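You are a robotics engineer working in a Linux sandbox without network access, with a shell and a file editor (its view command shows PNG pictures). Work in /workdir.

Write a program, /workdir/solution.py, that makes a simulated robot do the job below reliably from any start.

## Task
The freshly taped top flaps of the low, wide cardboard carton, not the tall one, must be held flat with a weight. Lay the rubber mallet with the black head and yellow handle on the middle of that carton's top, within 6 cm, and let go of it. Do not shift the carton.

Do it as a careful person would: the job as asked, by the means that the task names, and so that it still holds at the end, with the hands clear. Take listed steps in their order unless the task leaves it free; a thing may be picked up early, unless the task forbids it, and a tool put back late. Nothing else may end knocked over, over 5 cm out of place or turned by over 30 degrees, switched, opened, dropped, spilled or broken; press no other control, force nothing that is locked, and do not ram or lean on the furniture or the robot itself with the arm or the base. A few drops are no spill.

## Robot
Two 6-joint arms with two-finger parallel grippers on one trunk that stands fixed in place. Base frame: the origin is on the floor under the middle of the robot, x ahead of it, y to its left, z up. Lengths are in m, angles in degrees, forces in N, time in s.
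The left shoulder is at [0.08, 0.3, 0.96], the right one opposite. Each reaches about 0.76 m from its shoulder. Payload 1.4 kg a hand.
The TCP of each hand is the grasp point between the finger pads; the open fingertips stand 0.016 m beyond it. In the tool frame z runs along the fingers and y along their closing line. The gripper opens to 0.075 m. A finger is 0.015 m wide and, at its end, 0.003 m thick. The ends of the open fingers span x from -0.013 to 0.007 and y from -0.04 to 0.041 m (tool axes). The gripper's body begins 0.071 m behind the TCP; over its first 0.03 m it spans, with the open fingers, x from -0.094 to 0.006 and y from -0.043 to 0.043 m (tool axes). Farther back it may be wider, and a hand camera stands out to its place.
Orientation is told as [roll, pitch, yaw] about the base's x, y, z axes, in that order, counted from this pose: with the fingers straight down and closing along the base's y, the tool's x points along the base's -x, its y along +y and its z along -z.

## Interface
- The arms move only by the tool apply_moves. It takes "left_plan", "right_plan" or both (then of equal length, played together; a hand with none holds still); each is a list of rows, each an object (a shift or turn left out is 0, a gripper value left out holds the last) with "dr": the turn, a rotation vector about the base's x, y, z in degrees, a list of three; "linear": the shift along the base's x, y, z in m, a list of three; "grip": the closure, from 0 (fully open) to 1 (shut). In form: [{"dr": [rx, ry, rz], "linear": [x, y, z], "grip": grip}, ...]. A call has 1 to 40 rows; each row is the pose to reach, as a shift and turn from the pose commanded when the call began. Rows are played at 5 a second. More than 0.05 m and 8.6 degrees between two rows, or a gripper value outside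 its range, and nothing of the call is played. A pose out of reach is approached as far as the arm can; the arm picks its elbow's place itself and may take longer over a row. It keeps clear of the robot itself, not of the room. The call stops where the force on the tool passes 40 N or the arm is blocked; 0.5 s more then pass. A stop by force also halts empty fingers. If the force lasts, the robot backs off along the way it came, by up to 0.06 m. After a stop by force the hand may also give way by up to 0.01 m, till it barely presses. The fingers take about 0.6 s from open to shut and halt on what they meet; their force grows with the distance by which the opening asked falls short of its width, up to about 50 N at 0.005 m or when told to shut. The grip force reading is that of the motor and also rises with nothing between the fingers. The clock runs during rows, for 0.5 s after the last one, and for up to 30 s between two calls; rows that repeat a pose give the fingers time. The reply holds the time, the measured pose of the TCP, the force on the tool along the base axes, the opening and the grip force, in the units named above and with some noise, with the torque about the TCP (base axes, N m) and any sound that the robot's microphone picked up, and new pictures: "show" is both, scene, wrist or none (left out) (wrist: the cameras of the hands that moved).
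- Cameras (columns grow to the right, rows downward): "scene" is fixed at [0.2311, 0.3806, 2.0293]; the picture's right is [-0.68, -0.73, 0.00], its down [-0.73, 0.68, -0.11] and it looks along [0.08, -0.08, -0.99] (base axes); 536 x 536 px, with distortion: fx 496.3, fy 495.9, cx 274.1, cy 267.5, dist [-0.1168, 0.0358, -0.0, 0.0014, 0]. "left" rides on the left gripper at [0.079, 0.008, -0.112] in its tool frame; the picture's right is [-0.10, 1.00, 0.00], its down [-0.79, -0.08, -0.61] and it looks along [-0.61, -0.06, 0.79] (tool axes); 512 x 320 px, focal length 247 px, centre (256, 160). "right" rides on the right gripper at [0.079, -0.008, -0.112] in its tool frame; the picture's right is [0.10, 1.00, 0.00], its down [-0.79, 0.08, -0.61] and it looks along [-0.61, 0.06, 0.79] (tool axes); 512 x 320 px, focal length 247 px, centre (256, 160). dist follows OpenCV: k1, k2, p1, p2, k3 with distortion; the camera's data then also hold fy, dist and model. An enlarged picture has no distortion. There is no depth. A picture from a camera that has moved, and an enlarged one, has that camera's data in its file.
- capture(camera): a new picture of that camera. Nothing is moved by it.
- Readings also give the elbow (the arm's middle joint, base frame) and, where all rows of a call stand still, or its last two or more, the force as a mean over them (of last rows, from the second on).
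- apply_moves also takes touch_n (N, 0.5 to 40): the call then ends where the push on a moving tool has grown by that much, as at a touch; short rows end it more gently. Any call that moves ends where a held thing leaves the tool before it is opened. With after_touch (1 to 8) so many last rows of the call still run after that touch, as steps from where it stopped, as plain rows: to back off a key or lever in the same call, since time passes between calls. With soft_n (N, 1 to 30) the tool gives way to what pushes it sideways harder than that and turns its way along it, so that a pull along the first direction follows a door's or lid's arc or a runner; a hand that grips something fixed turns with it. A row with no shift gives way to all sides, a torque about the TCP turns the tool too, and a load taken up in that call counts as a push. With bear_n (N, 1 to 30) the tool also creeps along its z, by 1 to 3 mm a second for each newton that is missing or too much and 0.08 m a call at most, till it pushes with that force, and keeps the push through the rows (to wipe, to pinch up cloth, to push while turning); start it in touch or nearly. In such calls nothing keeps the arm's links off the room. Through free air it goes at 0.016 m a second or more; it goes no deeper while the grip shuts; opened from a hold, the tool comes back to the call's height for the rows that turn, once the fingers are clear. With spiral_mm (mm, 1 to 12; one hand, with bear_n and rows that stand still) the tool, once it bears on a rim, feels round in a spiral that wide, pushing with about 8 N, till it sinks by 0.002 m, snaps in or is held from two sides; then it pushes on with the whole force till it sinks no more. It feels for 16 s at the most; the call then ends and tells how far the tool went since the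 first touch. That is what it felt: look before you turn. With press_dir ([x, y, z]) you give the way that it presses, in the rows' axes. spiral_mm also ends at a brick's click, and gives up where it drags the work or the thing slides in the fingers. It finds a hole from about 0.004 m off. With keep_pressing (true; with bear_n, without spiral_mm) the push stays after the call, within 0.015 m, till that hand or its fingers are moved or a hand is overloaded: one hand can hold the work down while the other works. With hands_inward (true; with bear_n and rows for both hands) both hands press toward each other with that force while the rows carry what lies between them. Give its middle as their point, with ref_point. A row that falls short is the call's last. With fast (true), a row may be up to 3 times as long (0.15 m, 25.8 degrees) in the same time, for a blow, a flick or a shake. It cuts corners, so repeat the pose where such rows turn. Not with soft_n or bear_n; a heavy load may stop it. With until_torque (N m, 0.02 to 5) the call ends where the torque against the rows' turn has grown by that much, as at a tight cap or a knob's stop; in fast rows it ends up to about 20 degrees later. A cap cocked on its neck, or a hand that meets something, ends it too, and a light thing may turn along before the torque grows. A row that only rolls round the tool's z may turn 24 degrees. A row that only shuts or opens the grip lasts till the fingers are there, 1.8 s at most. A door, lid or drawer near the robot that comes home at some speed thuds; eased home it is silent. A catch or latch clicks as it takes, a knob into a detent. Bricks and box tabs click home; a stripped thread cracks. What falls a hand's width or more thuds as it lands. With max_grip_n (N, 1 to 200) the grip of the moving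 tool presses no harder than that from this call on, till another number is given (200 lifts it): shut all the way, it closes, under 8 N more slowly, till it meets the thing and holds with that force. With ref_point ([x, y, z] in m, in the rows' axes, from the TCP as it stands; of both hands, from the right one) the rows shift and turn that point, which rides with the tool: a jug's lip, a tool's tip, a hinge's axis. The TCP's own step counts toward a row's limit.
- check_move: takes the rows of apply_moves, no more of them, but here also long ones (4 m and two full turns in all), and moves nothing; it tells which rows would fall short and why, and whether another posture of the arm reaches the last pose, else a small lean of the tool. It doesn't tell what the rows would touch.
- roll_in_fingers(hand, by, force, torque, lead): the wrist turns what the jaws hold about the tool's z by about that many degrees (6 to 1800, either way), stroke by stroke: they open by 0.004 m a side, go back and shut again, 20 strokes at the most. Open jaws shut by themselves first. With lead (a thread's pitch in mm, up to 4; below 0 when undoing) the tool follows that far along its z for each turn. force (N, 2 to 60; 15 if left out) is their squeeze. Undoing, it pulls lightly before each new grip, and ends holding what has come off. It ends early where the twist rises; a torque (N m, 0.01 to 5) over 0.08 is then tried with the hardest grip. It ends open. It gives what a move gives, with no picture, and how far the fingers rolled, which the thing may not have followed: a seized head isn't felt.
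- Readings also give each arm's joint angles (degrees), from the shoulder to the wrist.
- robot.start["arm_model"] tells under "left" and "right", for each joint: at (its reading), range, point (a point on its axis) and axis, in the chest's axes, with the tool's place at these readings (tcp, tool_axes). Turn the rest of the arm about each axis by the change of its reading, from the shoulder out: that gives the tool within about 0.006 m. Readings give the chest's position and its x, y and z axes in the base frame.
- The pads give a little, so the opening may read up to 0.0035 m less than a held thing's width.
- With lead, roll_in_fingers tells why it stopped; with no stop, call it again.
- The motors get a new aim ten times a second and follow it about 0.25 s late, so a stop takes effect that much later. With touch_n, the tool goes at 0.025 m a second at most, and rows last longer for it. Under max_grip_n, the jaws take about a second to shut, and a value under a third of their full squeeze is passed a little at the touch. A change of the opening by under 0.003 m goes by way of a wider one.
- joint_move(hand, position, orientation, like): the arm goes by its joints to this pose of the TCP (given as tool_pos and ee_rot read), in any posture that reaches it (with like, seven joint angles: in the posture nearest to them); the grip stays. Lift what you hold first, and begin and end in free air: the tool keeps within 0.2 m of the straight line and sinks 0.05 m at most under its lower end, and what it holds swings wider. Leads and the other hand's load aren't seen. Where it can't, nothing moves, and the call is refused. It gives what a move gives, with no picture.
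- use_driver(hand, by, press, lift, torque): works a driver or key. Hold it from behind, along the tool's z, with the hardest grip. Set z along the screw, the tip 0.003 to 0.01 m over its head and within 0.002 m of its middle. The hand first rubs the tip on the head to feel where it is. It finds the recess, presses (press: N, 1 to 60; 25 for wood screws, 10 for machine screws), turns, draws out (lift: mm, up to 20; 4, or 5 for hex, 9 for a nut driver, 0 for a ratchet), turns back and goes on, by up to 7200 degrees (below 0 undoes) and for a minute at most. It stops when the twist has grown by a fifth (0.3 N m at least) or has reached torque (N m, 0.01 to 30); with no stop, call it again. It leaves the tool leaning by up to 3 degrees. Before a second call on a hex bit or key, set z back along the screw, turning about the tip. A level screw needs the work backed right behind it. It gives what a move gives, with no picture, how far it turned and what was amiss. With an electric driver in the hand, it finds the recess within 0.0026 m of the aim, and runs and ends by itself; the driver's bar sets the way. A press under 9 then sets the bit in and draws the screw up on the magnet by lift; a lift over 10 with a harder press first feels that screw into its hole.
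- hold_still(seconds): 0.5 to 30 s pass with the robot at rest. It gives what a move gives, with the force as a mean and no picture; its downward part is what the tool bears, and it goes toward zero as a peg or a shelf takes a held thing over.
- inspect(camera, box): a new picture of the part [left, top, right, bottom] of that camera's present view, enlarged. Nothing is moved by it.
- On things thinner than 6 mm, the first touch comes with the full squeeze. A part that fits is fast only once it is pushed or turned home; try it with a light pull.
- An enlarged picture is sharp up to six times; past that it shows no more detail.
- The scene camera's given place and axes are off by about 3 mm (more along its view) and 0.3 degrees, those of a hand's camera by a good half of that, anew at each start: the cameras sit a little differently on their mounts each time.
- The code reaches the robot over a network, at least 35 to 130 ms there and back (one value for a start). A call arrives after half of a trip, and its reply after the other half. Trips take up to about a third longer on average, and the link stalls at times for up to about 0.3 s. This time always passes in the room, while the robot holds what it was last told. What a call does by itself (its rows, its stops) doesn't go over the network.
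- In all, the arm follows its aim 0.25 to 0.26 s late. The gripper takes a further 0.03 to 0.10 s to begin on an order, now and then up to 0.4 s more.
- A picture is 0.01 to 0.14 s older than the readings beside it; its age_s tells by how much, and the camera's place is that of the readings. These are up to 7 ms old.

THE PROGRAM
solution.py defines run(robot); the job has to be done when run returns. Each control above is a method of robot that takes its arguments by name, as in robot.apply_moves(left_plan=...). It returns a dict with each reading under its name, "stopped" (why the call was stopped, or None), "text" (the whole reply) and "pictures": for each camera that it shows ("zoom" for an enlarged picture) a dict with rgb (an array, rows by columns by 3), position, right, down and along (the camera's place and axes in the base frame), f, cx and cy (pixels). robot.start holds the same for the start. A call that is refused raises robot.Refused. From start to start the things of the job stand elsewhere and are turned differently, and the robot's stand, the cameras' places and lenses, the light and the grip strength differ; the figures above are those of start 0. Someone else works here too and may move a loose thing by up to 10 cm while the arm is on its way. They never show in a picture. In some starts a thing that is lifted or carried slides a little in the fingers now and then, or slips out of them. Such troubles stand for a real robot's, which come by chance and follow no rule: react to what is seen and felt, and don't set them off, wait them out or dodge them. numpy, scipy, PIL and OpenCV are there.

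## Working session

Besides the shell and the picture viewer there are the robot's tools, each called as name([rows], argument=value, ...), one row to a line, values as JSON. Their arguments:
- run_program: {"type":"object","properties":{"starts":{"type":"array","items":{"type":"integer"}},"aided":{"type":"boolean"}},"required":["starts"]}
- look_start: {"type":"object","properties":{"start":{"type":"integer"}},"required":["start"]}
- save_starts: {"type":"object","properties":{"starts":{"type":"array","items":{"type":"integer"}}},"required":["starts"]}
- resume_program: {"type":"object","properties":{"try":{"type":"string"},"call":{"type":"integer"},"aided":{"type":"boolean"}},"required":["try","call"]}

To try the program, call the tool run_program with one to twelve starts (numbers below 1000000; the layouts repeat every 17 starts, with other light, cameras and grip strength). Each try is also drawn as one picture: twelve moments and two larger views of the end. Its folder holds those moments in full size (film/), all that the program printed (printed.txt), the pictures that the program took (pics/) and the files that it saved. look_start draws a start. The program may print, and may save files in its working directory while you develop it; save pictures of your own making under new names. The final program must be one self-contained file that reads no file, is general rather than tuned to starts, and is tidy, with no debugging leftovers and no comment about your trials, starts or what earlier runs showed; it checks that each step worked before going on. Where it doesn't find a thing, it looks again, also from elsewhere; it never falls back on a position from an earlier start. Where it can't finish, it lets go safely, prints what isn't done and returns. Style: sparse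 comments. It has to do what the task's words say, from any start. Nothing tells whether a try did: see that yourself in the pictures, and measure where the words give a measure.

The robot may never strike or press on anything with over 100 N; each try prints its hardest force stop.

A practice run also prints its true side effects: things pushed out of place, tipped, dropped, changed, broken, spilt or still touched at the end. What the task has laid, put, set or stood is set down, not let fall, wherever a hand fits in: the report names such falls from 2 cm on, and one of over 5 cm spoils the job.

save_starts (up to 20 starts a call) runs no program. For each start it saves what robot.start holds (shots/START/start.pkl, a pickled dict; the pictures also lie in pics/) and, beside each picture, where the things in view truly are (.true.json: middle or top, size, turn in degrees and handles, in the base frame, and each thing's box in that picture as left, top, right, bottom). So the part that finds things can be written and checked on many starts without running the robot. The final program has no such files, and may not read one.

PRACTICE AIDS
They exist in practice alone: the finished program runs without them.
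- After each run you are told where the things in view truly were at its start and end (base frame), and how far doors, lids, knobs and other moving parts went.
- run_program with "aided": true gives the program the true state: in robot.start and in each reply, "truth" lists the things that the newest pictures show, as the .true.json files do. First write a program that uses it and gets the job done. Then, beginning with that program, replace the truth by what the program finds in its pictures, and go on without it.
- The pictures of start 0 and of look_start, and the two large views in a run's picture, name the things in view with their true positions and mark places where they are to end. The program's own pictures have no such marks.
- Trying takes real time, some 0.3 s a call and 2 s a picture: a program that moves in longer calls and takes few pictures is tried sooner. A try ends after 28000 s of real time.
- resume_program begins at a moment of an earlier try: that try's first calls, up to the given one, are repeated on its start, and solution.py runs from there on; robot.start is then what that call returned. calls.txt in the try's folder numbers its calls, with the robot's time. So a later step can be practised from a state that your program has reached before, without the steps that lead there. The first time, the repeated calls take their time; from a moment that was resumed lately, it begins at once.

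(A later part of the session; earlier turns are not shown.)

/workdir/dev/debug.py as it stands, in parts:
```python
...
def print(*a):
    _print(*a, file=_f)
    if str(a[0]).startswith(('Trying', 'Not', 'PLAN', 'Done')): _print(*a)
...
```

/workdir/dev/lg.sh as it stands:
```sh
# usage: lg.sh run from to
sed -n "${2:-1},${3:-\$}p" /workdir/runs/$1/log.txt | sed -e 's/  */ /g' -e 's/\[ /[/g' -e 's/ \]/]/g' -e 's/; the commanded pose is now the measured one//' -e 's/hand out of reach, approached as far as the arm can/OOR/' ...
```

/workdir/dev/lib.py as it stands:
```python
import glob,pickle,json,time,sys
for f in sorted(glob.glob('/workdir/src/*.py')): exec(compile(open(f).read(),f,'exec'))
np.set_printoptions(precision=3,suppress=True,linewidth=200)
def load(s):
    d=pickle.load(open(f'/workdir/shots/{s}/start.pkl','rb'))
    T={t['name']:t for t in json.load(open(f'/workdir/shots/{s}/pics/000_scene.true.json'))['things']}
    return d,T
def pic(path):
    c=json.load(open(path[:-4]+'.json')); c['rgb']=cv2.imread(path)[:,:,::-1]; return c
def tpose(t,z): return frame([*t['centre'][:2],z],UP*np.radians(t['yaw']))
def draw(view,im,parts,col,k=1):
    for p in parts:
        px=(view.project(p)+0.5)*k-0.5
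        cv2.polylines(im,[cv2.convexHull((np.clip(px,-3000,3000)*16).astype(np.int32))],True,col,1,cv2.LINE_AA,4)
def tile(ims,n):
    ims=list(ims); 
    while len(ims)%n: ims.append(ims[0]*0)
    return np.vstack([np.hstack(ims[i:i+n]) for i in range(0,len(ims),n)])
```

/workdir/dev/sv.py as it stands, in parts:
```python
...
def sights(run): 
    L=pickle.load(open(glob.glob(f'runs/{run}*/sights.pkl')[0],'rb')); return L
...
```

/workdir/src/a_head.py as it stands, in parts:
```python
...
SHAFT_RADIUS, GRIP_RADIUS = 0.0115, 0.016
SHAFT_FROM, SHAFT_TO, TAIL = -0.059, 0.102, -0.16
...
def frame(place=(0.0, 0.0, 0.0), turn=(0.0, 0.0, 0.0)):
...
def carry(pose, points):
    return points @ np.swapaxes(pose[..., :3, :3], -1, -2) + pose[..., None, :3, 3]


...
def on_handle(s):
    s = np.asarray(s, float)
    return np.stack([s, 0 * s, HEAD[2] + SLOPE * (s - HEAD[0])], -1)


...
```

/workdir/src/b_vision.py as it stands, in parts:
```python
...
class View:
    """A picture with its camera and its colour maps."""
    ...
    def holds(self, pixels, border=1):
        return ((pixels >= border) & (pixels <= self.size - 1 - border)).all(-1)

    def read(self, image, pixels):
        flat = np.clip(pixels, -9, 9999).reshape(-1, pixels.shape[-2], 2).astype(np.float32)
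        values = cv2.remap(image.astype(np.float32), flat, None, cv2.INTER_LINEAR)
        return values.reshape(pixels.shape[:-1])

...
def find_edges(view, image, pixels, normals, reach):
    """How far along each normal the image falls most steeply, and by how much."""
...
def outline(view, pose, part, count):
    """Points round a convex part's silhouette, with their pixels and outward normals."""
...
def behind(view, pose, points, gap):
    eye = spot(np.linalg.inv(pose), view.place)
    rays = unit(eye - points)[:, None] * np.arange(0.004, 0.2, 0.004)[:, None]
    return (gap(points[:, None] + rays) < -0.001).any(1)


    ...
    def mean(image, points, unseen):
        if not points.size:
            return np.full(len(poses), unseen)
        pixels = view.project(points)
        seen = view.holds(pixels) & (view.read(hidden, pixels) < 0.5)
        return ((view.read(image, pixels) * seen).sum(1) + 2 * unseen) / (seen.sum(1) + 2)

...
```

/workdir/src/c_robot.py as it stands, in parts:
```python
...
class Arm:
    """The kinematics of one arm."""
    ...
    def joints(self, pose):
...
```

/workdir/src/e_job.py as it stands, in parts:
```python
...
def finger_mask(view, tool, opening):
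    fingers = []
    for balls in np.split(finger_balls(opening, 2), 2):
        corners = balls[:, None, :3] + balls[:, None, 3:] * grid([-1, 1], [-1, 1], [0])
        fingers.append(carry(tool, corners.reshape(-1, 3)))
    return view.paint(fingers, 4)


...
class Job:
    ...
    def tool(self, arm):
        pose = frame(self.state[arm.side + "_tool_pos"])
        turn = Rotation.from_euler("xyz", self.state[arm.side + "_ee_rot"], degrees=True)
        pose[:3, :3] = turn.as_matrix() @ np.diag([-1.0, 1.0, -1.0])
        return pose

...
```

```bash
cd /workdir; sh dev/lg.sh 013_start16 26; sh dev/lg.sh 013_start7 4 12; sh dev/lg.sh 013_start7 36
```

```text
 18 t33 l n3 [6 -1 -1] [-2 2 0] -> [439 -94 825] [46 -13 -61] F [5 -12 0] gap 0.0308 lag [2 -1 1] q [0.2 0.1 -0.5 0.1 -0.7 0.] 
 19 capture left
 SIGHT True ag 0.52 [0.88 0.94] shift [-1. -3. 0.] turn [1.6 0.4 -1.] spread [0. 0. 0. 11. 10. 4.]
 20 t34 l n2 [0 0 0] [0 0 0] -> [439 -94 824] [46 -13 -62] F [-2 4 1] gap 0.0211 lag [2 0 2] q [0.3 0.2 -0.4 0.1 -0.5 -0.2] 
 21 capture left
 SIGHT True ag 0.49 [0.77 0.93] shift [0. -4. -2.] turn [2.3 -1.7 -0.7] spread [0. 1. 1. 12. 10. 5.]
 22 t36 l n6 [0 0 40] [0 0 0] -> [435 -94 843] [43 -12 -61] F [-6 11 -4] gap 0.0211 lag [6 -1 23] q [0.1 1.5 -1.4 0.6 1.8 0.7] 
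 T rub [0.483, -0.132, 0.835] yaw 140.0 tilt 3 z [0.799, 0.871]
 23 t37 l n3 [4 0 21] [0 -3 0] -> [435 -95 853] [44 -13 -61] F [-3 3 -7] gap 0.0211 lag [9 0 35] q [-0. 0.6 -4.8 2.4 3.6 1.6] 
 T rub [0.484, -0.132, 0.845] yaw 140.0 tilt 2 z [0.812, 0.878]
 24 capture left
 SIGHT True ag 0.62 [0.68 0.93] shift [-4. -2. 1.] turn [-0.6 1.5 -1.6] spread [0. 0. 1. 9. 10. 4.]
 25 t40 l n7 [60 -6 46] [-1 2 -18] -> [495 -99 892] [41 -12 -79] F [-5 6 -7] gap 0.0211 lag [10 -2 42] q [0.1 3.4 -0.3 -1.9 2.1 1.4] 
 T rub [0.524, -0.152, 0.882] yaw 121.0 tilt 6 z [0.84, 0.924]
 26 t43 l n12 [104 36 112] [-2 -10 -18] -> [598 -63 1003] [49 -16 -99] F [-2 1 -4] gap 0.0207 lag [11 -2 43] q [0.1 1.6 -1.8 -3.7 1.4 1.7] 
 T rub [0.604, -0.127, 1.003] yaw 100.0 tilt 6 z [0.956, 1.05]
 27 t47 l n14 [148 144 3] [6 -16 -7] -> [746 79 992] [61 -8 -110] F [-9 3 -6] gap 0.0207 lag [11 0 57] q [0.2 1.5 -2.2 -5.4 0.3 1.8] 
 T rub [0.741, 0.015, 0.991] yaw 88.0 tilt 13 z [0.936, 1.045]
 28 capture scene
 T rub [0.741, 0.015, 0.991] yaw 88.0 tilt 13 z [0.936, 1.046]
 29 capture left
 SIGHT True ag 0.54 [0.92 0.89] shift [3. -5. -6.] turn [-1. 1.7 -1.9] spread [1. 3. 2. 8. 16. 8.]
 30 t49 l n3 [-2 14 18] [3 -2 -1] -> [738 93 969] [56 -7 -111] F [-4 1 -2] gap 0.0207 lag [17 1 98] q [0.2 3.8 -2. -8.8 1.2 2.6] stopped in row 3 (left hand): the arm was blocked
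 T rub [0.732, 0.028, 0.966] yaw 87.0 tilt 7 z [0.926, 1.005]
 31 t51 l n6 [6 1 41] [0 -6 1] -> [739 94 970] [56 -6 -110] F [-10 4 -5] gap 0.0206 lag [5 0 39] q [-0. 2.8 1.1 -3.5 0.4 0.7] 
 T rub [0.733, 0.03, 0.966] yaw 87.0 tilt 7 z [0.927, 1.004]
 32 t53 l n5 [5 0 39] [-1 -5 0] -> [748 93 1003] [61 -5 -111] F [-7 2 -7] gap 0.0206 lag [1 0 46] q [-0.1 4.5 3.6 -5. 0.6 1.1] 
 T rub [0.742, 0.028, 0.998] yaw 87.0 tilt 12 z [0.953, 1.043]
 33 t54 l n3 [-4 1 -9] [0 -1 0] -> [744 95 982] [61 -5 -110] F [20 -8 -3] gap 0.0206 lag [1 -1 57] q [-0.2 4.6 1.9 -4.2 0.5 1.1] 
 T rub [0.738, 0.03, 0.975] yaw 87.0 tilt 11 z [0.932, 1.018]
 34 t55 l n2 [0 -1 -9] [0 -1 0] -> [744 94 976] [62 -5 -111] F [14 -4 -2] gap 0.0206 lag [0 -1 55] q [-0.2 4.5 2.1 -4.3 0.4 1.] 
 T rub [0.739, 0.03, 0.97] yaw 87.0 tilt 13 z [0.925, 1.015]
 35 t56 l n2 [0 0 -9] [0 0 0] -> [744 94 977] [64 -5 -111] F [11 -4 -2] gap 0.0206 lag [0 -1 45] q [-0.2 3.4 0.9 -2.5 0.3 0.8] 
 T rub [0.739, 0.03, 0.972] yaw 87.0 tilt 14 z [0.925, 1.018]
 36 t57 l n2 [0 0 -9] [0 2 0] -> [742 94 975] [62 -5 -111] F [-5 1 -5] gap 0.0206 lag [2 -2 37] q [-0.1 2.6 0.4 -2.3 0.1 0.7] 
 T rub [0.737, 0.031, 0.971] yaw 87.0 tilt 13 z [0.925, 1.016]
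 37 t58 l n2 [1 0 -9] [0 1 0] -> [742 94 974] [62 -5 -111] F [-11 3 -6] gap 0.0206 lag [3 -3 29] q [-0.1 1.7 0.3 -2.8 0. 0.6] 
 T rub [0.737, 0.031, 0.97] yaw 87.0 tilt 13 z [0.925, 1.015]
 38 t59 l n2 [2 -1 -9] [0 0 0] -> [743 94 974] [62 -5 -111] F [-4 1 -2] gap 0.0206 lag [4 -3 20] q [-0.1 0.8 0.2 -3.1 -0.1 0.5] 
 T rub [0.738, 0.031, 0.97] yaw 87.0 tilt 13 z [0.925, 1.015]
 39 t60 l n2 [1 -1 -9] [0 1 0] -> [745 94 974] [63 -5 -110] F [-11 3 -2] gap 0.0206 lag [3 -4 12] q [-0.1 0.4 0.3 -2.5 -0.4 0.4] 
 T rub [0.74, 0.031, 0.971] yaw 88.0 tilt 14 z [0.925, 1.017]
 40 t61 l n2 [-1 -1 -9] [0 1 0] -> [745 95 974] [63 -5 -110] F [-9 4 -2] gap 0.0206 lag [2 -5 3] q [-0.2 -0.1 0.2 -1.6 -0.8 0.4] 
 T rub [0.741, 0.031, 0.971] yaw 88.0 tilt 14 z [0.925, 1.017]
 41 t62 l n2 [-2 -1 -9] [0 1 0] -> [745 93 974] [63 -5 -111] F [-4 1 1] gap 0.0206 lag [0 -5 -6] q [-0.1 -0.7 -0.1 -0.4 -1. 0.1] 
 T rub [0.741, 0.03, 0.971] yaw 88.0 tilt 14 z [0.925, 1.016]
 42 capture scene
 43 t64 l n2 [0 0 0] [0 0 0] -> [746 92 968] [63 -5 -111] F [-6 3 -2] gap 0.0311 lag [0 -3 -1] q [-0.1 -0.2 -0.4 0.2 -0.6 0.1] 
 T rub [0.745, 0.027, 0.956] yaw 88.0 tilt 0 z [0.927, 0.985]
 44 t65 l n2 [0 0 -9] [0 0 0] -> [747 90 968] [64 -5 -111] F [-8 2 0] gap 0.0308 lag [-2 -2 -9] q [-0. -0.2 0.9 -0.2 -0.7 0.1] 
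 T rub [0.748, 0.027, 0.956] yaw 89.0 tilt 0 z [0.927, 0.985]
 45 t66 l n2 [-2 1 -9] [0 1 0] -> [749 91 966] [65 -5 -111] F [-2 0 0] gap 0.0308 lag [-5 -1 -17] q [-0.1 -0.4 0.5 2. -0.6 -0.] 
 46 t67 l n3 [-4 1 -9] [1 2 0] -> [748 90 962] [64 -4 -112] F [-8 3 0] gap 0.0307 lag [-7 0 -22] q [-0.1 -0.6 0.1 3.4 -0.4 -0.4] 
 T rub [0.747, 0.027, 0.956] yaw 89.0 tilt 0 z [0.927, 0.985]
 47 t68 l n2 [-2 1 -9] [0 1 0] -> [747 91 959] [64 -5 -112] F [0 -1 0] gap 0.0307 lag [-9 1 -27] q [-0.1 -1. 0.1 3.8 -0.2 -0.7] 
 48 t69 l n2 [-1 1 -9] [0 1 0] -> [746 91 958] [64 -4 -111] F [2 -1 3] gap 0.0307 lag [-10 2 -36] q [-0.1 -1.5 0.5 3.7 -0.4 -1.] 
 49 t70 l n2 [-1 1 -9] [0 1 0] -> [747 91 958] [64 -5 -111] F [-2 1 3] gap 0.0307 lag [-11 2 -44] q [-0. -1.9 0.7 3.8 -0.5 -1.] 
 50 t71 l n2 [-1 0 -9] [0 1 0] -> [748 91 957] [65 -5 -111] F [-10 3 2] gap 0.0307 lag [-13 2 -52] q [-0. -2.5 0.4 5. -0.5 -1.1] 
 51 t72 l n2 [-2 0 -9] [0 1 0] -> [748 91 956] [64 -5 -111] F [-10 4 2] gap 0.0307 lag [-15 3 -61] q [-0. -3. 0.2 5.9 -0.6 -1.1] 
 T car [0.783, 0.019, 0.858] yaw 127.0 tilt 0 z [0.79, 0.927]
 52 t73 l n2 [0 0 0] [0 0 0] -> [750 91 961] [66 -5 -111] F [-6 2 3] gap 0.04 lag [-17 3 -65] q [-0.1 -3.1 0.2 6.9 -0.6 -1.2] 
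 53 capture scene
 54 t74 l n4 [-18 -2 8] [0 0 0] -> [736 91 962] [66 -4 -111] F [8 -3 2] gap 0.0403 lag [-22 1 -58] q [-0.4 -1.6 0.7 8.8 -0.6 -1.6] 
 55 t76 l n2 [-5 -2 7] [0 1 0] -> [732 91 962] [65 -4 -111] F [11 -2 0] gap 0.0403 lag [-23 -1 -51] q [-0.6 -1.2 0.6 8.6 -0.7 -1.7] 
 56 t77 l n4 [-19 -5 15] [0 -1 0] -> [709 89 962] [63 -5 -111] F [7 -1 1] gap 0.0404 lag [-19 -4 -37] q [-0.6 -0.7 0.6 6.5 -0.9 -1.5] 
 T car [0.783, 0.019, 0.859] yaw 127.0 tilt 0 z [0.79, 0.927]
 57 t78 l n3 [4 -2 14] [-1 -2 0] -> [708 88 963] [63 -5 -111] F [0 1 1] gap 0.0404 lag [-14 -5 -23] q [-0.6 0. 0.8 4.3 -1.2 -1.1] 
 58 t79 l n3 [5 -2 14] [-1 -3 0] -> [708 86 964] [63 -5 -112] F [6 -2 -1] gap 0.0407 lag [-9 -5 -10] q [-0.5 0.4 0.6 2.6 -0.6 -0.7] 
 59 capture left
 SIGHT True ag 0.43 [0.7 0.89] shift [-6. 1. 16.] turn [1. -2.6 -3.] spread [2. 4. 2. 8. 29. 8.]
 60 t81 l n5 [-22 -3 25] [0 -2 0] -> [687 80 989] [66 -5 -112] F [6 -2 -1] gap 0.0407 lag [-10 -2 -10] q [-0.4 0.8 1.1 2.5 -0.3 -0.9] 
 61 t86 l n19 [-358 148 41] [-58 43 59] -> [328 224 1042] [1 -41 -16] F [2 0 3] gap 0.0407 lag [-10 2 -22] q [3.1 2.9 6.5 -3.4 -5.4 1.1] 
 62 capture scene
ROOM carton [0.783 0.02 0.917] 127 mallet [0.748 0.029 0.917] 89 miss 0.036
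 2 t13 r n11 [-110 -158 148] [-13 -39 -34] -> [288 -459 1031] [0 -40 -34] F [2 1 1] gap 0.075 lag [-1 0 0] q [0.1 0.7 0.7 -0.6 -0.6 0.6] 
 3 capture scene
ROOM carton [0.631 0.062 0.927] 137 mallet [0.523 -0.14 0.79] -45 miss 0.267
PLAN ('right', [44.0, 18.0, 1.0, 0.014, 0.013, 0.018], 6.6, array([0.6 , 0.059, 0.927]), -40)
 4 t26 r n31 [236 244 -146] [-90 7 122] -> [525 -225 893] [-47 16 120] F [-6 -4 6] gap 0.041 lag [-1 10 -8] q [0.5 -1.2 0.3 -1.3 1.7 -0.4] 
 T rub [0.434, -0.135, 0.818] yaw -27.0 tilt 0 z [0.788, 0.848]
 5 capture right
 SIGHT False ag 0.11 [0.42 0.07] shift [-11. -8. 8.] turn [0.2 -2.2 5.2] spread [9. 10. 8. 56. 47. 46.]
Trying again: the mallet is not where it was
 SIGHT True ag 0.75 [0.99 0.8] shift [0. -1. 1.] turn [-0.7 -1.4 -1.8] spread [3. 2. 1. 51. 38. 12.]
 23 t54 r n2 [0 0 0] [0 0 0] -> [500 -162 829] [31 -32 -43] F [-5 -2 2] gap 0.0232 lag [2 0 -4] q [0. -0.9 -0.1 -0.9 -0.4 0.1] 
 T rub [0.434, -0.136, 0.818] yaw -27.0 tilt 0 z [0.788, 0.848]
 24 capture right
 SIGHT True ag 0.70 [0.98 0.8] shift [-0. 1. -1.] turn [-0. 0.4 0.2] spread [4. 2. 1. 53. 39. 14.]
 25 t56 r n6 [0 0 40] [0 0 0] -> [485 -166 836] [26 -30 -40] F [0 0 -7] gap 0.0232 lag [17 4 28] q [0. 2.3 -1.3 -1.3 -0.3 0.1] 
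 T rub [0.418, -0.14, 0.829] yaw -27.0 tilt 5 z [0.788, 0.871]
 26 t57 r n5 [15 5 32] [1 -5 0] -> [494 -164 862] [28 -31 -42] F [1 0 -9] gap 0.0232 lag [23 6 35] q [-0.1 2.2 -1.3 -3.7 0.1 0.1] 
 T rub [0.427, -0.138, 0.851] yaw -27.0 tilt 2 z [0.816, 0.885]
 27 capture right
 SIGHT True ag 0.80 [0.99 0.8] shift [-0. -1. -2.] turn [-0.1 0.3 0.1] spread [4. 1. 1. 50. 38. 13.]
 28 t60 r n9 [52 -54 71] [-2 3 -22] -> [552 -210 944] [26 -33 -61] F [-9 -2 -6] gap 0.0232 lag [16 -1 24] q [-0.1 0.9 -1.5 -2.7 -1.4 0.5] 
 T rub [0.5, -0.159, 0.932] yaw -47.0 tilt 5 z [0.896, 0.968]
 29 t63 r n11 [39 86 73] [8 -4 4] -> [595 -130 1010] [33 -28 -61] F [-13 -6 -11] gap 0.0232 lag [12 4 31] q [0.1 1.3 -1.4 -3.1 -0.5 0.6] 
 T rub [0.542, -0.086, 0.998] yaw -45.0 tilt 3 z [0.963, 1.033]
 30 t66 r n10 [45 134 9] [8 -13 -2] -> [639 5 1011] [49 -27 -70] F [-15 -9 -9] gap 0.0232 lag [13 3 38] q [-0.1 0.6 -2.5 -3.6 -1.2 0.7] 
 T rub [0.588, 0.046, 0.985] yaw -46.0 tilt 15 z [0.934, 1.036]
 31 capture scene
 T rub [0.589, 0.046, 0.984] yaw -47.0 tilt 15 z [0.934, 1.035]
 32 capture right
 SIGHT True ag 0.90 [0.97 0.8] shift [-1. -1. 0.] turn [0.5 -0. -0.2] spread [3. 2. 1. 28. 37. 16.]
 33 t68 r n2 [2 -2 8] [1 0 0] -> [643 4 1017] [50 -27 -71] F [-14 -10 -9] gap 0.0232 lag [11 2 40] q [-0.1 1.5 -1.2 -4.1 -0.6 0.9] 
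 T rub [0.59, 0.047, 0.99] yaw -47.0 tilt 16 z [0.939, 1.041]
 34 t69 r n2 [-2 0 -9] [1 0 0] -> [640 3 984] [46 -27 -70] F [11 8 -2] gap 0.0232 lag [12 3 64] q [-0.2 4.4 0.6 -6.2 -0.2 0.6] 
 T rub [0.59, 0.048, 0.966] yaw -47.0 tilt 14 z [0.919, 1.014]
 35 t70 r n3 [1 1 -9] [2 -3 0] -> [642 5 988] [52 -25 -72] F [12 8 -2] gap 0.0232 lag [11 2 51] q [-0.3 2.7 -0.6 -4.8 -0.4 0.] 
 T rub [0.591, 0.05, 0.961] yaw -46.0 tilt 17 z [0.912, 1.01]
 36 t71 r n3 [0 -1 -9] [-2 1 0] -> [640 3 986] [51 -26 -71] F [1 2 -3] gap 0.0232 lag [13 2 44] q [-0.2 1.4 -2.2 -3.3 -0.7 -0.3] 
 T rub [0.59, 0.049, 0.961] yaw -46.0 tilt 17 z [0.913, 1.01]
 37 t72 r n2 [1 0 -9] [-1 1 0] -> [641 3 984] [50 -26 -71] F [-12 -8 -6] gap 0.0232 lag [13 3 37] q [-0.1 0.9 -1.8 -3.8 -1.1 -0.1] 
 T rub [0.589, 0.047, 0.961] yaw -46.0 tilt 16 z [0.913, 1.009]
 38 t73 r n2 [1 1 -9] [0 0 0] -> [641 3 984] [50 -26 -71] F [-4 -1 -1] gap 0.0232 lag [14 3 28] q [0. 0.5 -0.9 -4.7 -1.6 0.1] 
 T rub [0.59, 0.047, 0.961] yaw -46.0 tilt 16 z [0.913, 1.008]
 39 t74 r n2 [0 0 -9] [0 0 0] -> [642 4 984] [50 -26 -71] F [2 2 2] gap 0.0232 lag [13 3 19] q [0.1 0.1 -0.1 -5.1 -1.9 0.2] 
 T rub [0.591, 0.048, 0.961] yaw -46.0 tilt 16 z [0.913, 1.009]
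 40 t75 r n2 [0 -1 -9] [0 1 0] -> [644 5 983] [52 -26 -72] F [7 6 5] gap 0.0232 lag [11 1 11] q [-0. -0.3 -0.4 -3.5 -1.3 0.6] 
 T rub [0.593, 0.049, 0.961] yaw -46.0 tilt 16 z [0.913, 1.008]
 41 t76 r n2 [-3 -1 -9] [0 2 0] -> [644 5 982] [52 -27 -72] F [-4 -2 -1] gap 0.0231 lag [8 0 3] q [-0.2 -0.8 -0.8 -1.8 -0.4 0.9] 
 T rub [0.593, 0.049, 0.961] yaw -46.0 tilt 15 z [0.914, 1.008]
 42 capture scene
 43 t77 r n2 [0 0 0] [0 0 0] -> [647 6 986] [53 -26 -73] F [-3 -2 0] gap 0.0312 lag [5 -1 -1] q [-0.2 -0.8 -0.7 -0.6 -0.4 0.6] 
 T rub [0.6, 0.054, 0.956] yaw -45.0 tilt 0 z [0.927, 0.985]
 44 t78 r n2 [0 0 -9] [0 0 0] -> [650 7 978] [54 -26 -73] F [5 4 2] gap 0.0312 lag [2 -2 -2] q [-0.2 -0.4 -0.1 -0.3 -0.3 0.4] 
 45 t79 r n2 [-3 -1 -9] [0 0 0] -> [652 8 976] [55 -26 -74] F [5 3 3] gap 0.0312 lag [-2 -3 -9] q [-0.1 -0.3 0.4 1. -0.1 0.3] 
 46 t80 r n3 [-5 -1 -9] [-1 2 0] -> [650 7 975] [54 -26 -74] F [-2 0 3] gap 0.0312 lag [-5 -4 -17] q [-0.1 -0.6 0.6 1.8 0.2 -0.3] 
 T car [0.631, 0.062, 0.858] yaw -43.0 tilt 0 z [0.79, 0.927]
 47 t81 r n2 [-3 -1 -9] [-1 1 1] -> [650 7 975] [55 -26 -74] F [0 0 3] gap 0.0308 lag [-8 -5 -26] q [-0.1 -1. 0.7 2.8 0.3 -0.7] 
 48 t82 r n3 [-3 -1 -9] [-1 1 0] -> [648 8 974] [54 -26 -74] F [-12 -6 3] gap 0.031 lag [-10 -6 -34] q [-0.2 -1.6 0.6 3.5 0.5 -0.8] 
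 49 t84 r n2 [-1 -1 -9] [-1 1 0] -> [648 7 973] [54 -26 -73] F [-7 -4 2] gap 0.0308 lag [-11 -7 -42] q [-0.2 -2.2 0.6 4. 0.5 -0.6] 
 50 t85 r n2 [-2 -1 -9] [0 1 0] -> [649 8 973] [54 -26 -73] F [4 2 7] gap 0.0308 lag [-13 -9 -51] q [-0.2 -2.7 0.9 4.3 0.5 -0.4] 
 51 t86 r n2 [0 0 0] [0 0 0] -> [651 10 978] [55 -25 -74] F [-5 -4 4] gap 0.0496 lag [-16 -11 -57] q [-0.2 -2.6 1.8 4.4 0.4 -0.8] 
 52 capture scene
 53 t87 r n4 [-13 -8 13] [0 0 0] -> [643 4 980] [55 -25 -74] F [6 4 4] gap 0.0496 lag [-20 -13 -45] q [-0.2 -0.7 2.5 5.5 0.5 -0.8] 
 54 t88 r n3 [-4 -3 12] [0 0 0] -> [634 0 980] [53 -26 -73] F [7 4 3] gap 0.0496 lag [-16 -11 -33] q [-0.3 -0.2 2.3 4.1 0.6 -1.] 
 55 t90 r n2 [4 2 12] [1 -2 0] -> [633 -2 981] [53 -26 -72] F [10 7 3] gap 0.0496 lag [-11 -7 -22] q [-0.2 -0.1 1.5 2.8 0.6 -0.7] 
 56 t91 r n4 [-7 -4 24] [1 -2 0] -> [618 -10 982] [51 -26 -72] F [5 5 2] gap 0.05 lag [-3 -4 1] q [-0.2 0.8 0.7 0.7 0.4 -0.6] 
 T car [0.631, 0.062, 0.859] yaw -43.0 tilt 0 z [0.79, 0.927]
 57 t92 r n4 [7 4 23] [2 -3 0] -> [621 -10 994] [53 -26 -72] F [6 5 -1] gap 0.0501 lag [2 0 11] q [-0.1 0.7 -0.3 -0.4 -0. 0.1] 
 58 t93 r n2 [5 3 11] [1 -2 -1] -> [625 -7 1003] [55 -26 -73] F [-1 -1 -2] gap 0.0501 lag [3 1 13] q [0. 0.5 -0.8 -0.3 -0.3 0.4] 
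 59 capture right
 SIGHT True ag 0.56 [0.98 0.87] shift [-1. 9. 2.] turn [0.1 0.6 -0.4] spread [3. 3. 1. 32. 31. 28.]
 60 t95 r n4 [-18 -11 22] [0 0 0] -> [610 -15 1029] [56 -25 -74] F [7 5 1] gap 0.0501 lag [-1 -3 9] q [-0. 1.1 0.5 -0.2 -0.5 0.4] 
 61 t101 r n26 [-323 -444 2] [-38 30 6] -> [291 -463 1043] [1 -41 -36] F [2 -2 4] gap 0.0501 lag [-5 1 -3] q [-0.4 0.6 0.7 0.4 0.2 -0.3] 
 62 capture scene
ROOM carton [0.631 0.062 0.927] 137 mallet [0.6 0.055 0.927] -45 miss 0.032
```

```bash
cd /workdir; cat dev/sv.py; python3 dev/sv.py 013_start9:0,1,2 013_start11:6,7,8 010_start16:5,6 013_start7:7 && echo ok
```

```text
exec(open('dev/lib.py').read())
import os
def sights(run): 
    L=pickle.load(open(glob.glob(f'runs/{run}*/sights.pkl')[0],'rb')); return L
if __name__=='__main__':
    ims=[]
    for a in sys.argv[1:]:
        run,idx=a.split(':'); L=sights(run)
        for i in (eval('['+idx+']') if idx else range(len(L))):
            e=L[i]; v=View(e['view']); im=np.clip((e['view']['rgb'][:,:,::-1]/255.)**0.6*255,0,255).astype(np.uint8).copy()
            m=finger_mask(v,e['tool'],e['gap'] or 0.07); cv2.drawContours(im,cv2.findContours(m,cv2.RETR_LIST,cv2.CHAIN_APPROX_SIMPLE)[0],-1,(255,128,0),1)
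            draw(v,im,[carry(e['prior'],p) for p in mallet_parts()],(0,0,255)); draw(v,im,[carry(e['fit'],p) for p in mallet_parts()],(0,255,0))
            cv2.putText(im,f'{run}:{i}',(2,16),0,.6,(255,0,255),2); ims.append(im)
    cv2.imwrite('v.png',tile(ims,3))
ok
```

View /workdir/v.png

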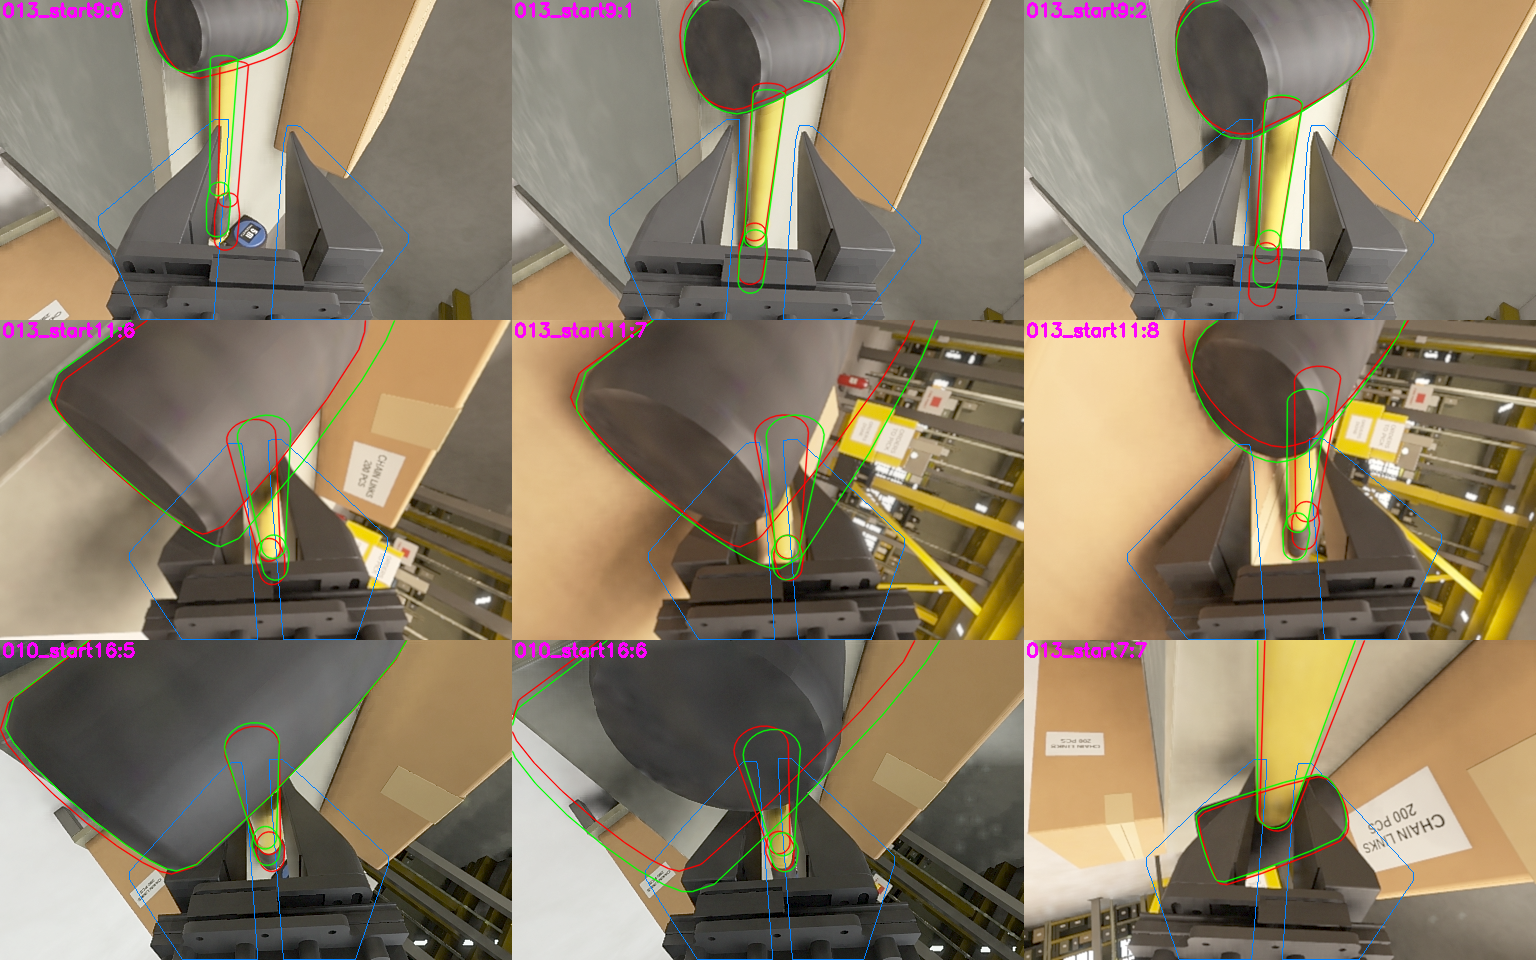

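```bash
cd /workdir; cat > dev/t10.py <<'E'
exec(open('dev/sv.py').read().split("if __name__")[0])
d,T=load(0)
for h in ('left','right'):
    print(d['arm_model'][h]['range'])
a=Arm(d,'left'); print(a.base,a.offset,a.upper,a.lower,a.wrist,a.tool)
for s in range(0,12):
    d,T=load(s)
    for h in ('left','right'):
        a=Arm(d,h); P=frame(d[h+'_tool_pos']); P[:3,:3]=Rotation.from_euler('xyz',d[h+'_ee_rot'],degrees=True).as_matrix()@np.diag([-1,1,-1])
        j=np.array(d[h+'_joint angles']); print(s,h,np.degrees(a.joints(P)).round(1),j,np.round([a.upper,a.lower,a.wrist,a.offset],4),a.tool.round(4)) if s<3 else 0
E_=[]
for r in glob.glob('runs/01[0-3]*/sights.pkl'):
    L=pickle.load(open(r,'rb'))
    E_+=[e for e in L if e['gap']>0.035]
print(len(E_))
def parts(a,b,ga,gb):
    ring = np.linspace(0, 2 * np.pi, 24, endpoint=False); c, s = np.cos(ring), np.sin(ring)
    tube=lambda st: np.vstack([on_handle(x) + np.stack([0 * c, w*c, h*s], -1) for x, w,h in st])
    head=old()[0]
    return head,tube([(SHAFT_FROM,a,b),(SHAFT_TO,a,b)]),tube([(-0.144,ga,gb),(-0.088,ga,gb),(SHAFT_FROM,a+.0005,b+.0005)])
old=mallet_parts
V=[(View(e['view']),e) for e in E_[::2]]
res=[]
for v,e in V:
    hid=finger_mask(v,e['tool'],e['gap']); pose=e['fit']
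    for k,part in ((1,old()[1]),(2,old()[2])):
        pts,px,nm=outline(v,pose,part,120)
        keep=v.holds(px,9)&(v.read(hid,px)<.1)&~behind(v,pose,pts,head_gap)&(px[:,1]<240)
        keep&=((pts[:,0]>SHAFT_FROM+.005)&(pts[:,0]<SHAFT_TO-.005)) if k==1 else ((pts[:,0]>-0.14)&(pts[:,0]<-0.09))
        if keep.sum()<8: continue
        img=0.5*(v.yellow+v.olive) if k==1 else -np.sqrt(v.rgb.mean(-1)+4)
        off,fall=find_edges(v,img,px[keep],nm[keep],6)
        P=pts[keep]; dep=(carry(pose,P)-v.place)@v.axes[2]; mm=off*dep/v.data['f']
        rad=P-on_handle(P[:,0]); ang=np.degrees(np.arctan2(rad[:,2],rad[:,1])); side=np.cos(np.radians(ang-ang[0]))>0
        good=fall>(0.15 if k==1 else 0.8)
        if (good&side).sum()>3 and (good&~side).sum()>3:
            w=np.median(mm[good&side])+np.median(mm[good&~side])+2*(SHAFT_RADIUS if k==1 else GRIP_RADIUS)
            a_=abs(((np.median(ang[side])+90)%180)-90); res.append((k,a_,w))
res=np.array(res)
for k in (1,2):
    r=res[res[:,0]==k]
    for lo in range(0,90,15):
        m=(r[:,1]>=lo)&(r[:,1]<lo+15)
        if m.any(): print(k,lo,m.sum(),np.round(np.percentile(r[m,2],[25,50,75])*1000,1))
E
python3 dev/t10.py
```

```text
[[-148.0, 173.0], [-88.0, 118.0], [0.0, 0.0], [2.0, 175.0], [-88.0, 88.0], [2.0, 178.0], [-118.0, 118.0]]
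[[-148.0, 173.0], [-88.0, 118.0], [0.0, 0.0], [2.0, 175.0], [-88.0, 88.0], [2.0, 178.0], [-118.0, 118.0]]
[0.06 0.3  0.96] 0.020000249998437525 0.26398895810241757 0.2522918349848049 0.07392928310900009 [0.044 0.    0.166]
0 left [-0.3 37.6 39.1 88.5 -0.3  0.3] [ 0.3 52.3  0.  53.  74.7 89.7 -0.4] [0.264 0.252 0.074 0.02 ] [0.044 0.    0.166]
0 right [-0.3 63.1 79.5 73.6 -0.4 -0.3] [-0.3 26.8  0.  93.2 59.8 90.4 -0.3] [0.264 0.252 0.074 0.02 ] [0.044 0.    0.166]
1 left [-0.3 63.4 79.4 73.8 -0.3  0.2] [ 0.2 26.7  0.  93.1 60.  89.7 -0.2] [0.264 0.252 0.074 0.02 ] [ 0.044 -0.     0.166]
1 right [-0.3 63.3 79.7 73.5  0.3 -0.3] [-0.3 26.7  0.  93.4 59.7 89.7 -0.2] [0.264 0.252 0.074 0.02 ] [0.044 0.    0.166]
2 left [62.  67.2 83.3 71.5  0.5 62. ] [-62.   22.8   0.   97.   57.8  90.5 -62. ] [0.264 0.252 0.074 0.02 ] [ 0.044 -0.     0.166]
2 right [ 0.1 63.2 79.6 73.5 -0.4 -0.3] [ 0.1 26.8  0.  93.2 59.8 90.4 -0.3] [0.264 0.252 0.074 0.02 ] [0.044 0.    0.166]
131
1 0 4 [23.  23.2 23.4]
1 15 23 [22.2 22.4 22.5]
1 30 4 [21.1 21.8 22.5]
1 45 14 [19.2 20.1 20.4]
1 60 15 [20.2 20.7 21.4]
1 75 2 [22.3 22.6 23. ]
2 0 6 [32.3 32.4 32.5]
2 15 8 [32.3 32.5 32.5]
2 30 4 [32.  32.4 32.8]
2 45 6 [33.8 34.  34.1]
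2 60 5 [31.1 31.7 32. ]
2 75 2 [31.  31.5 32. ]
```

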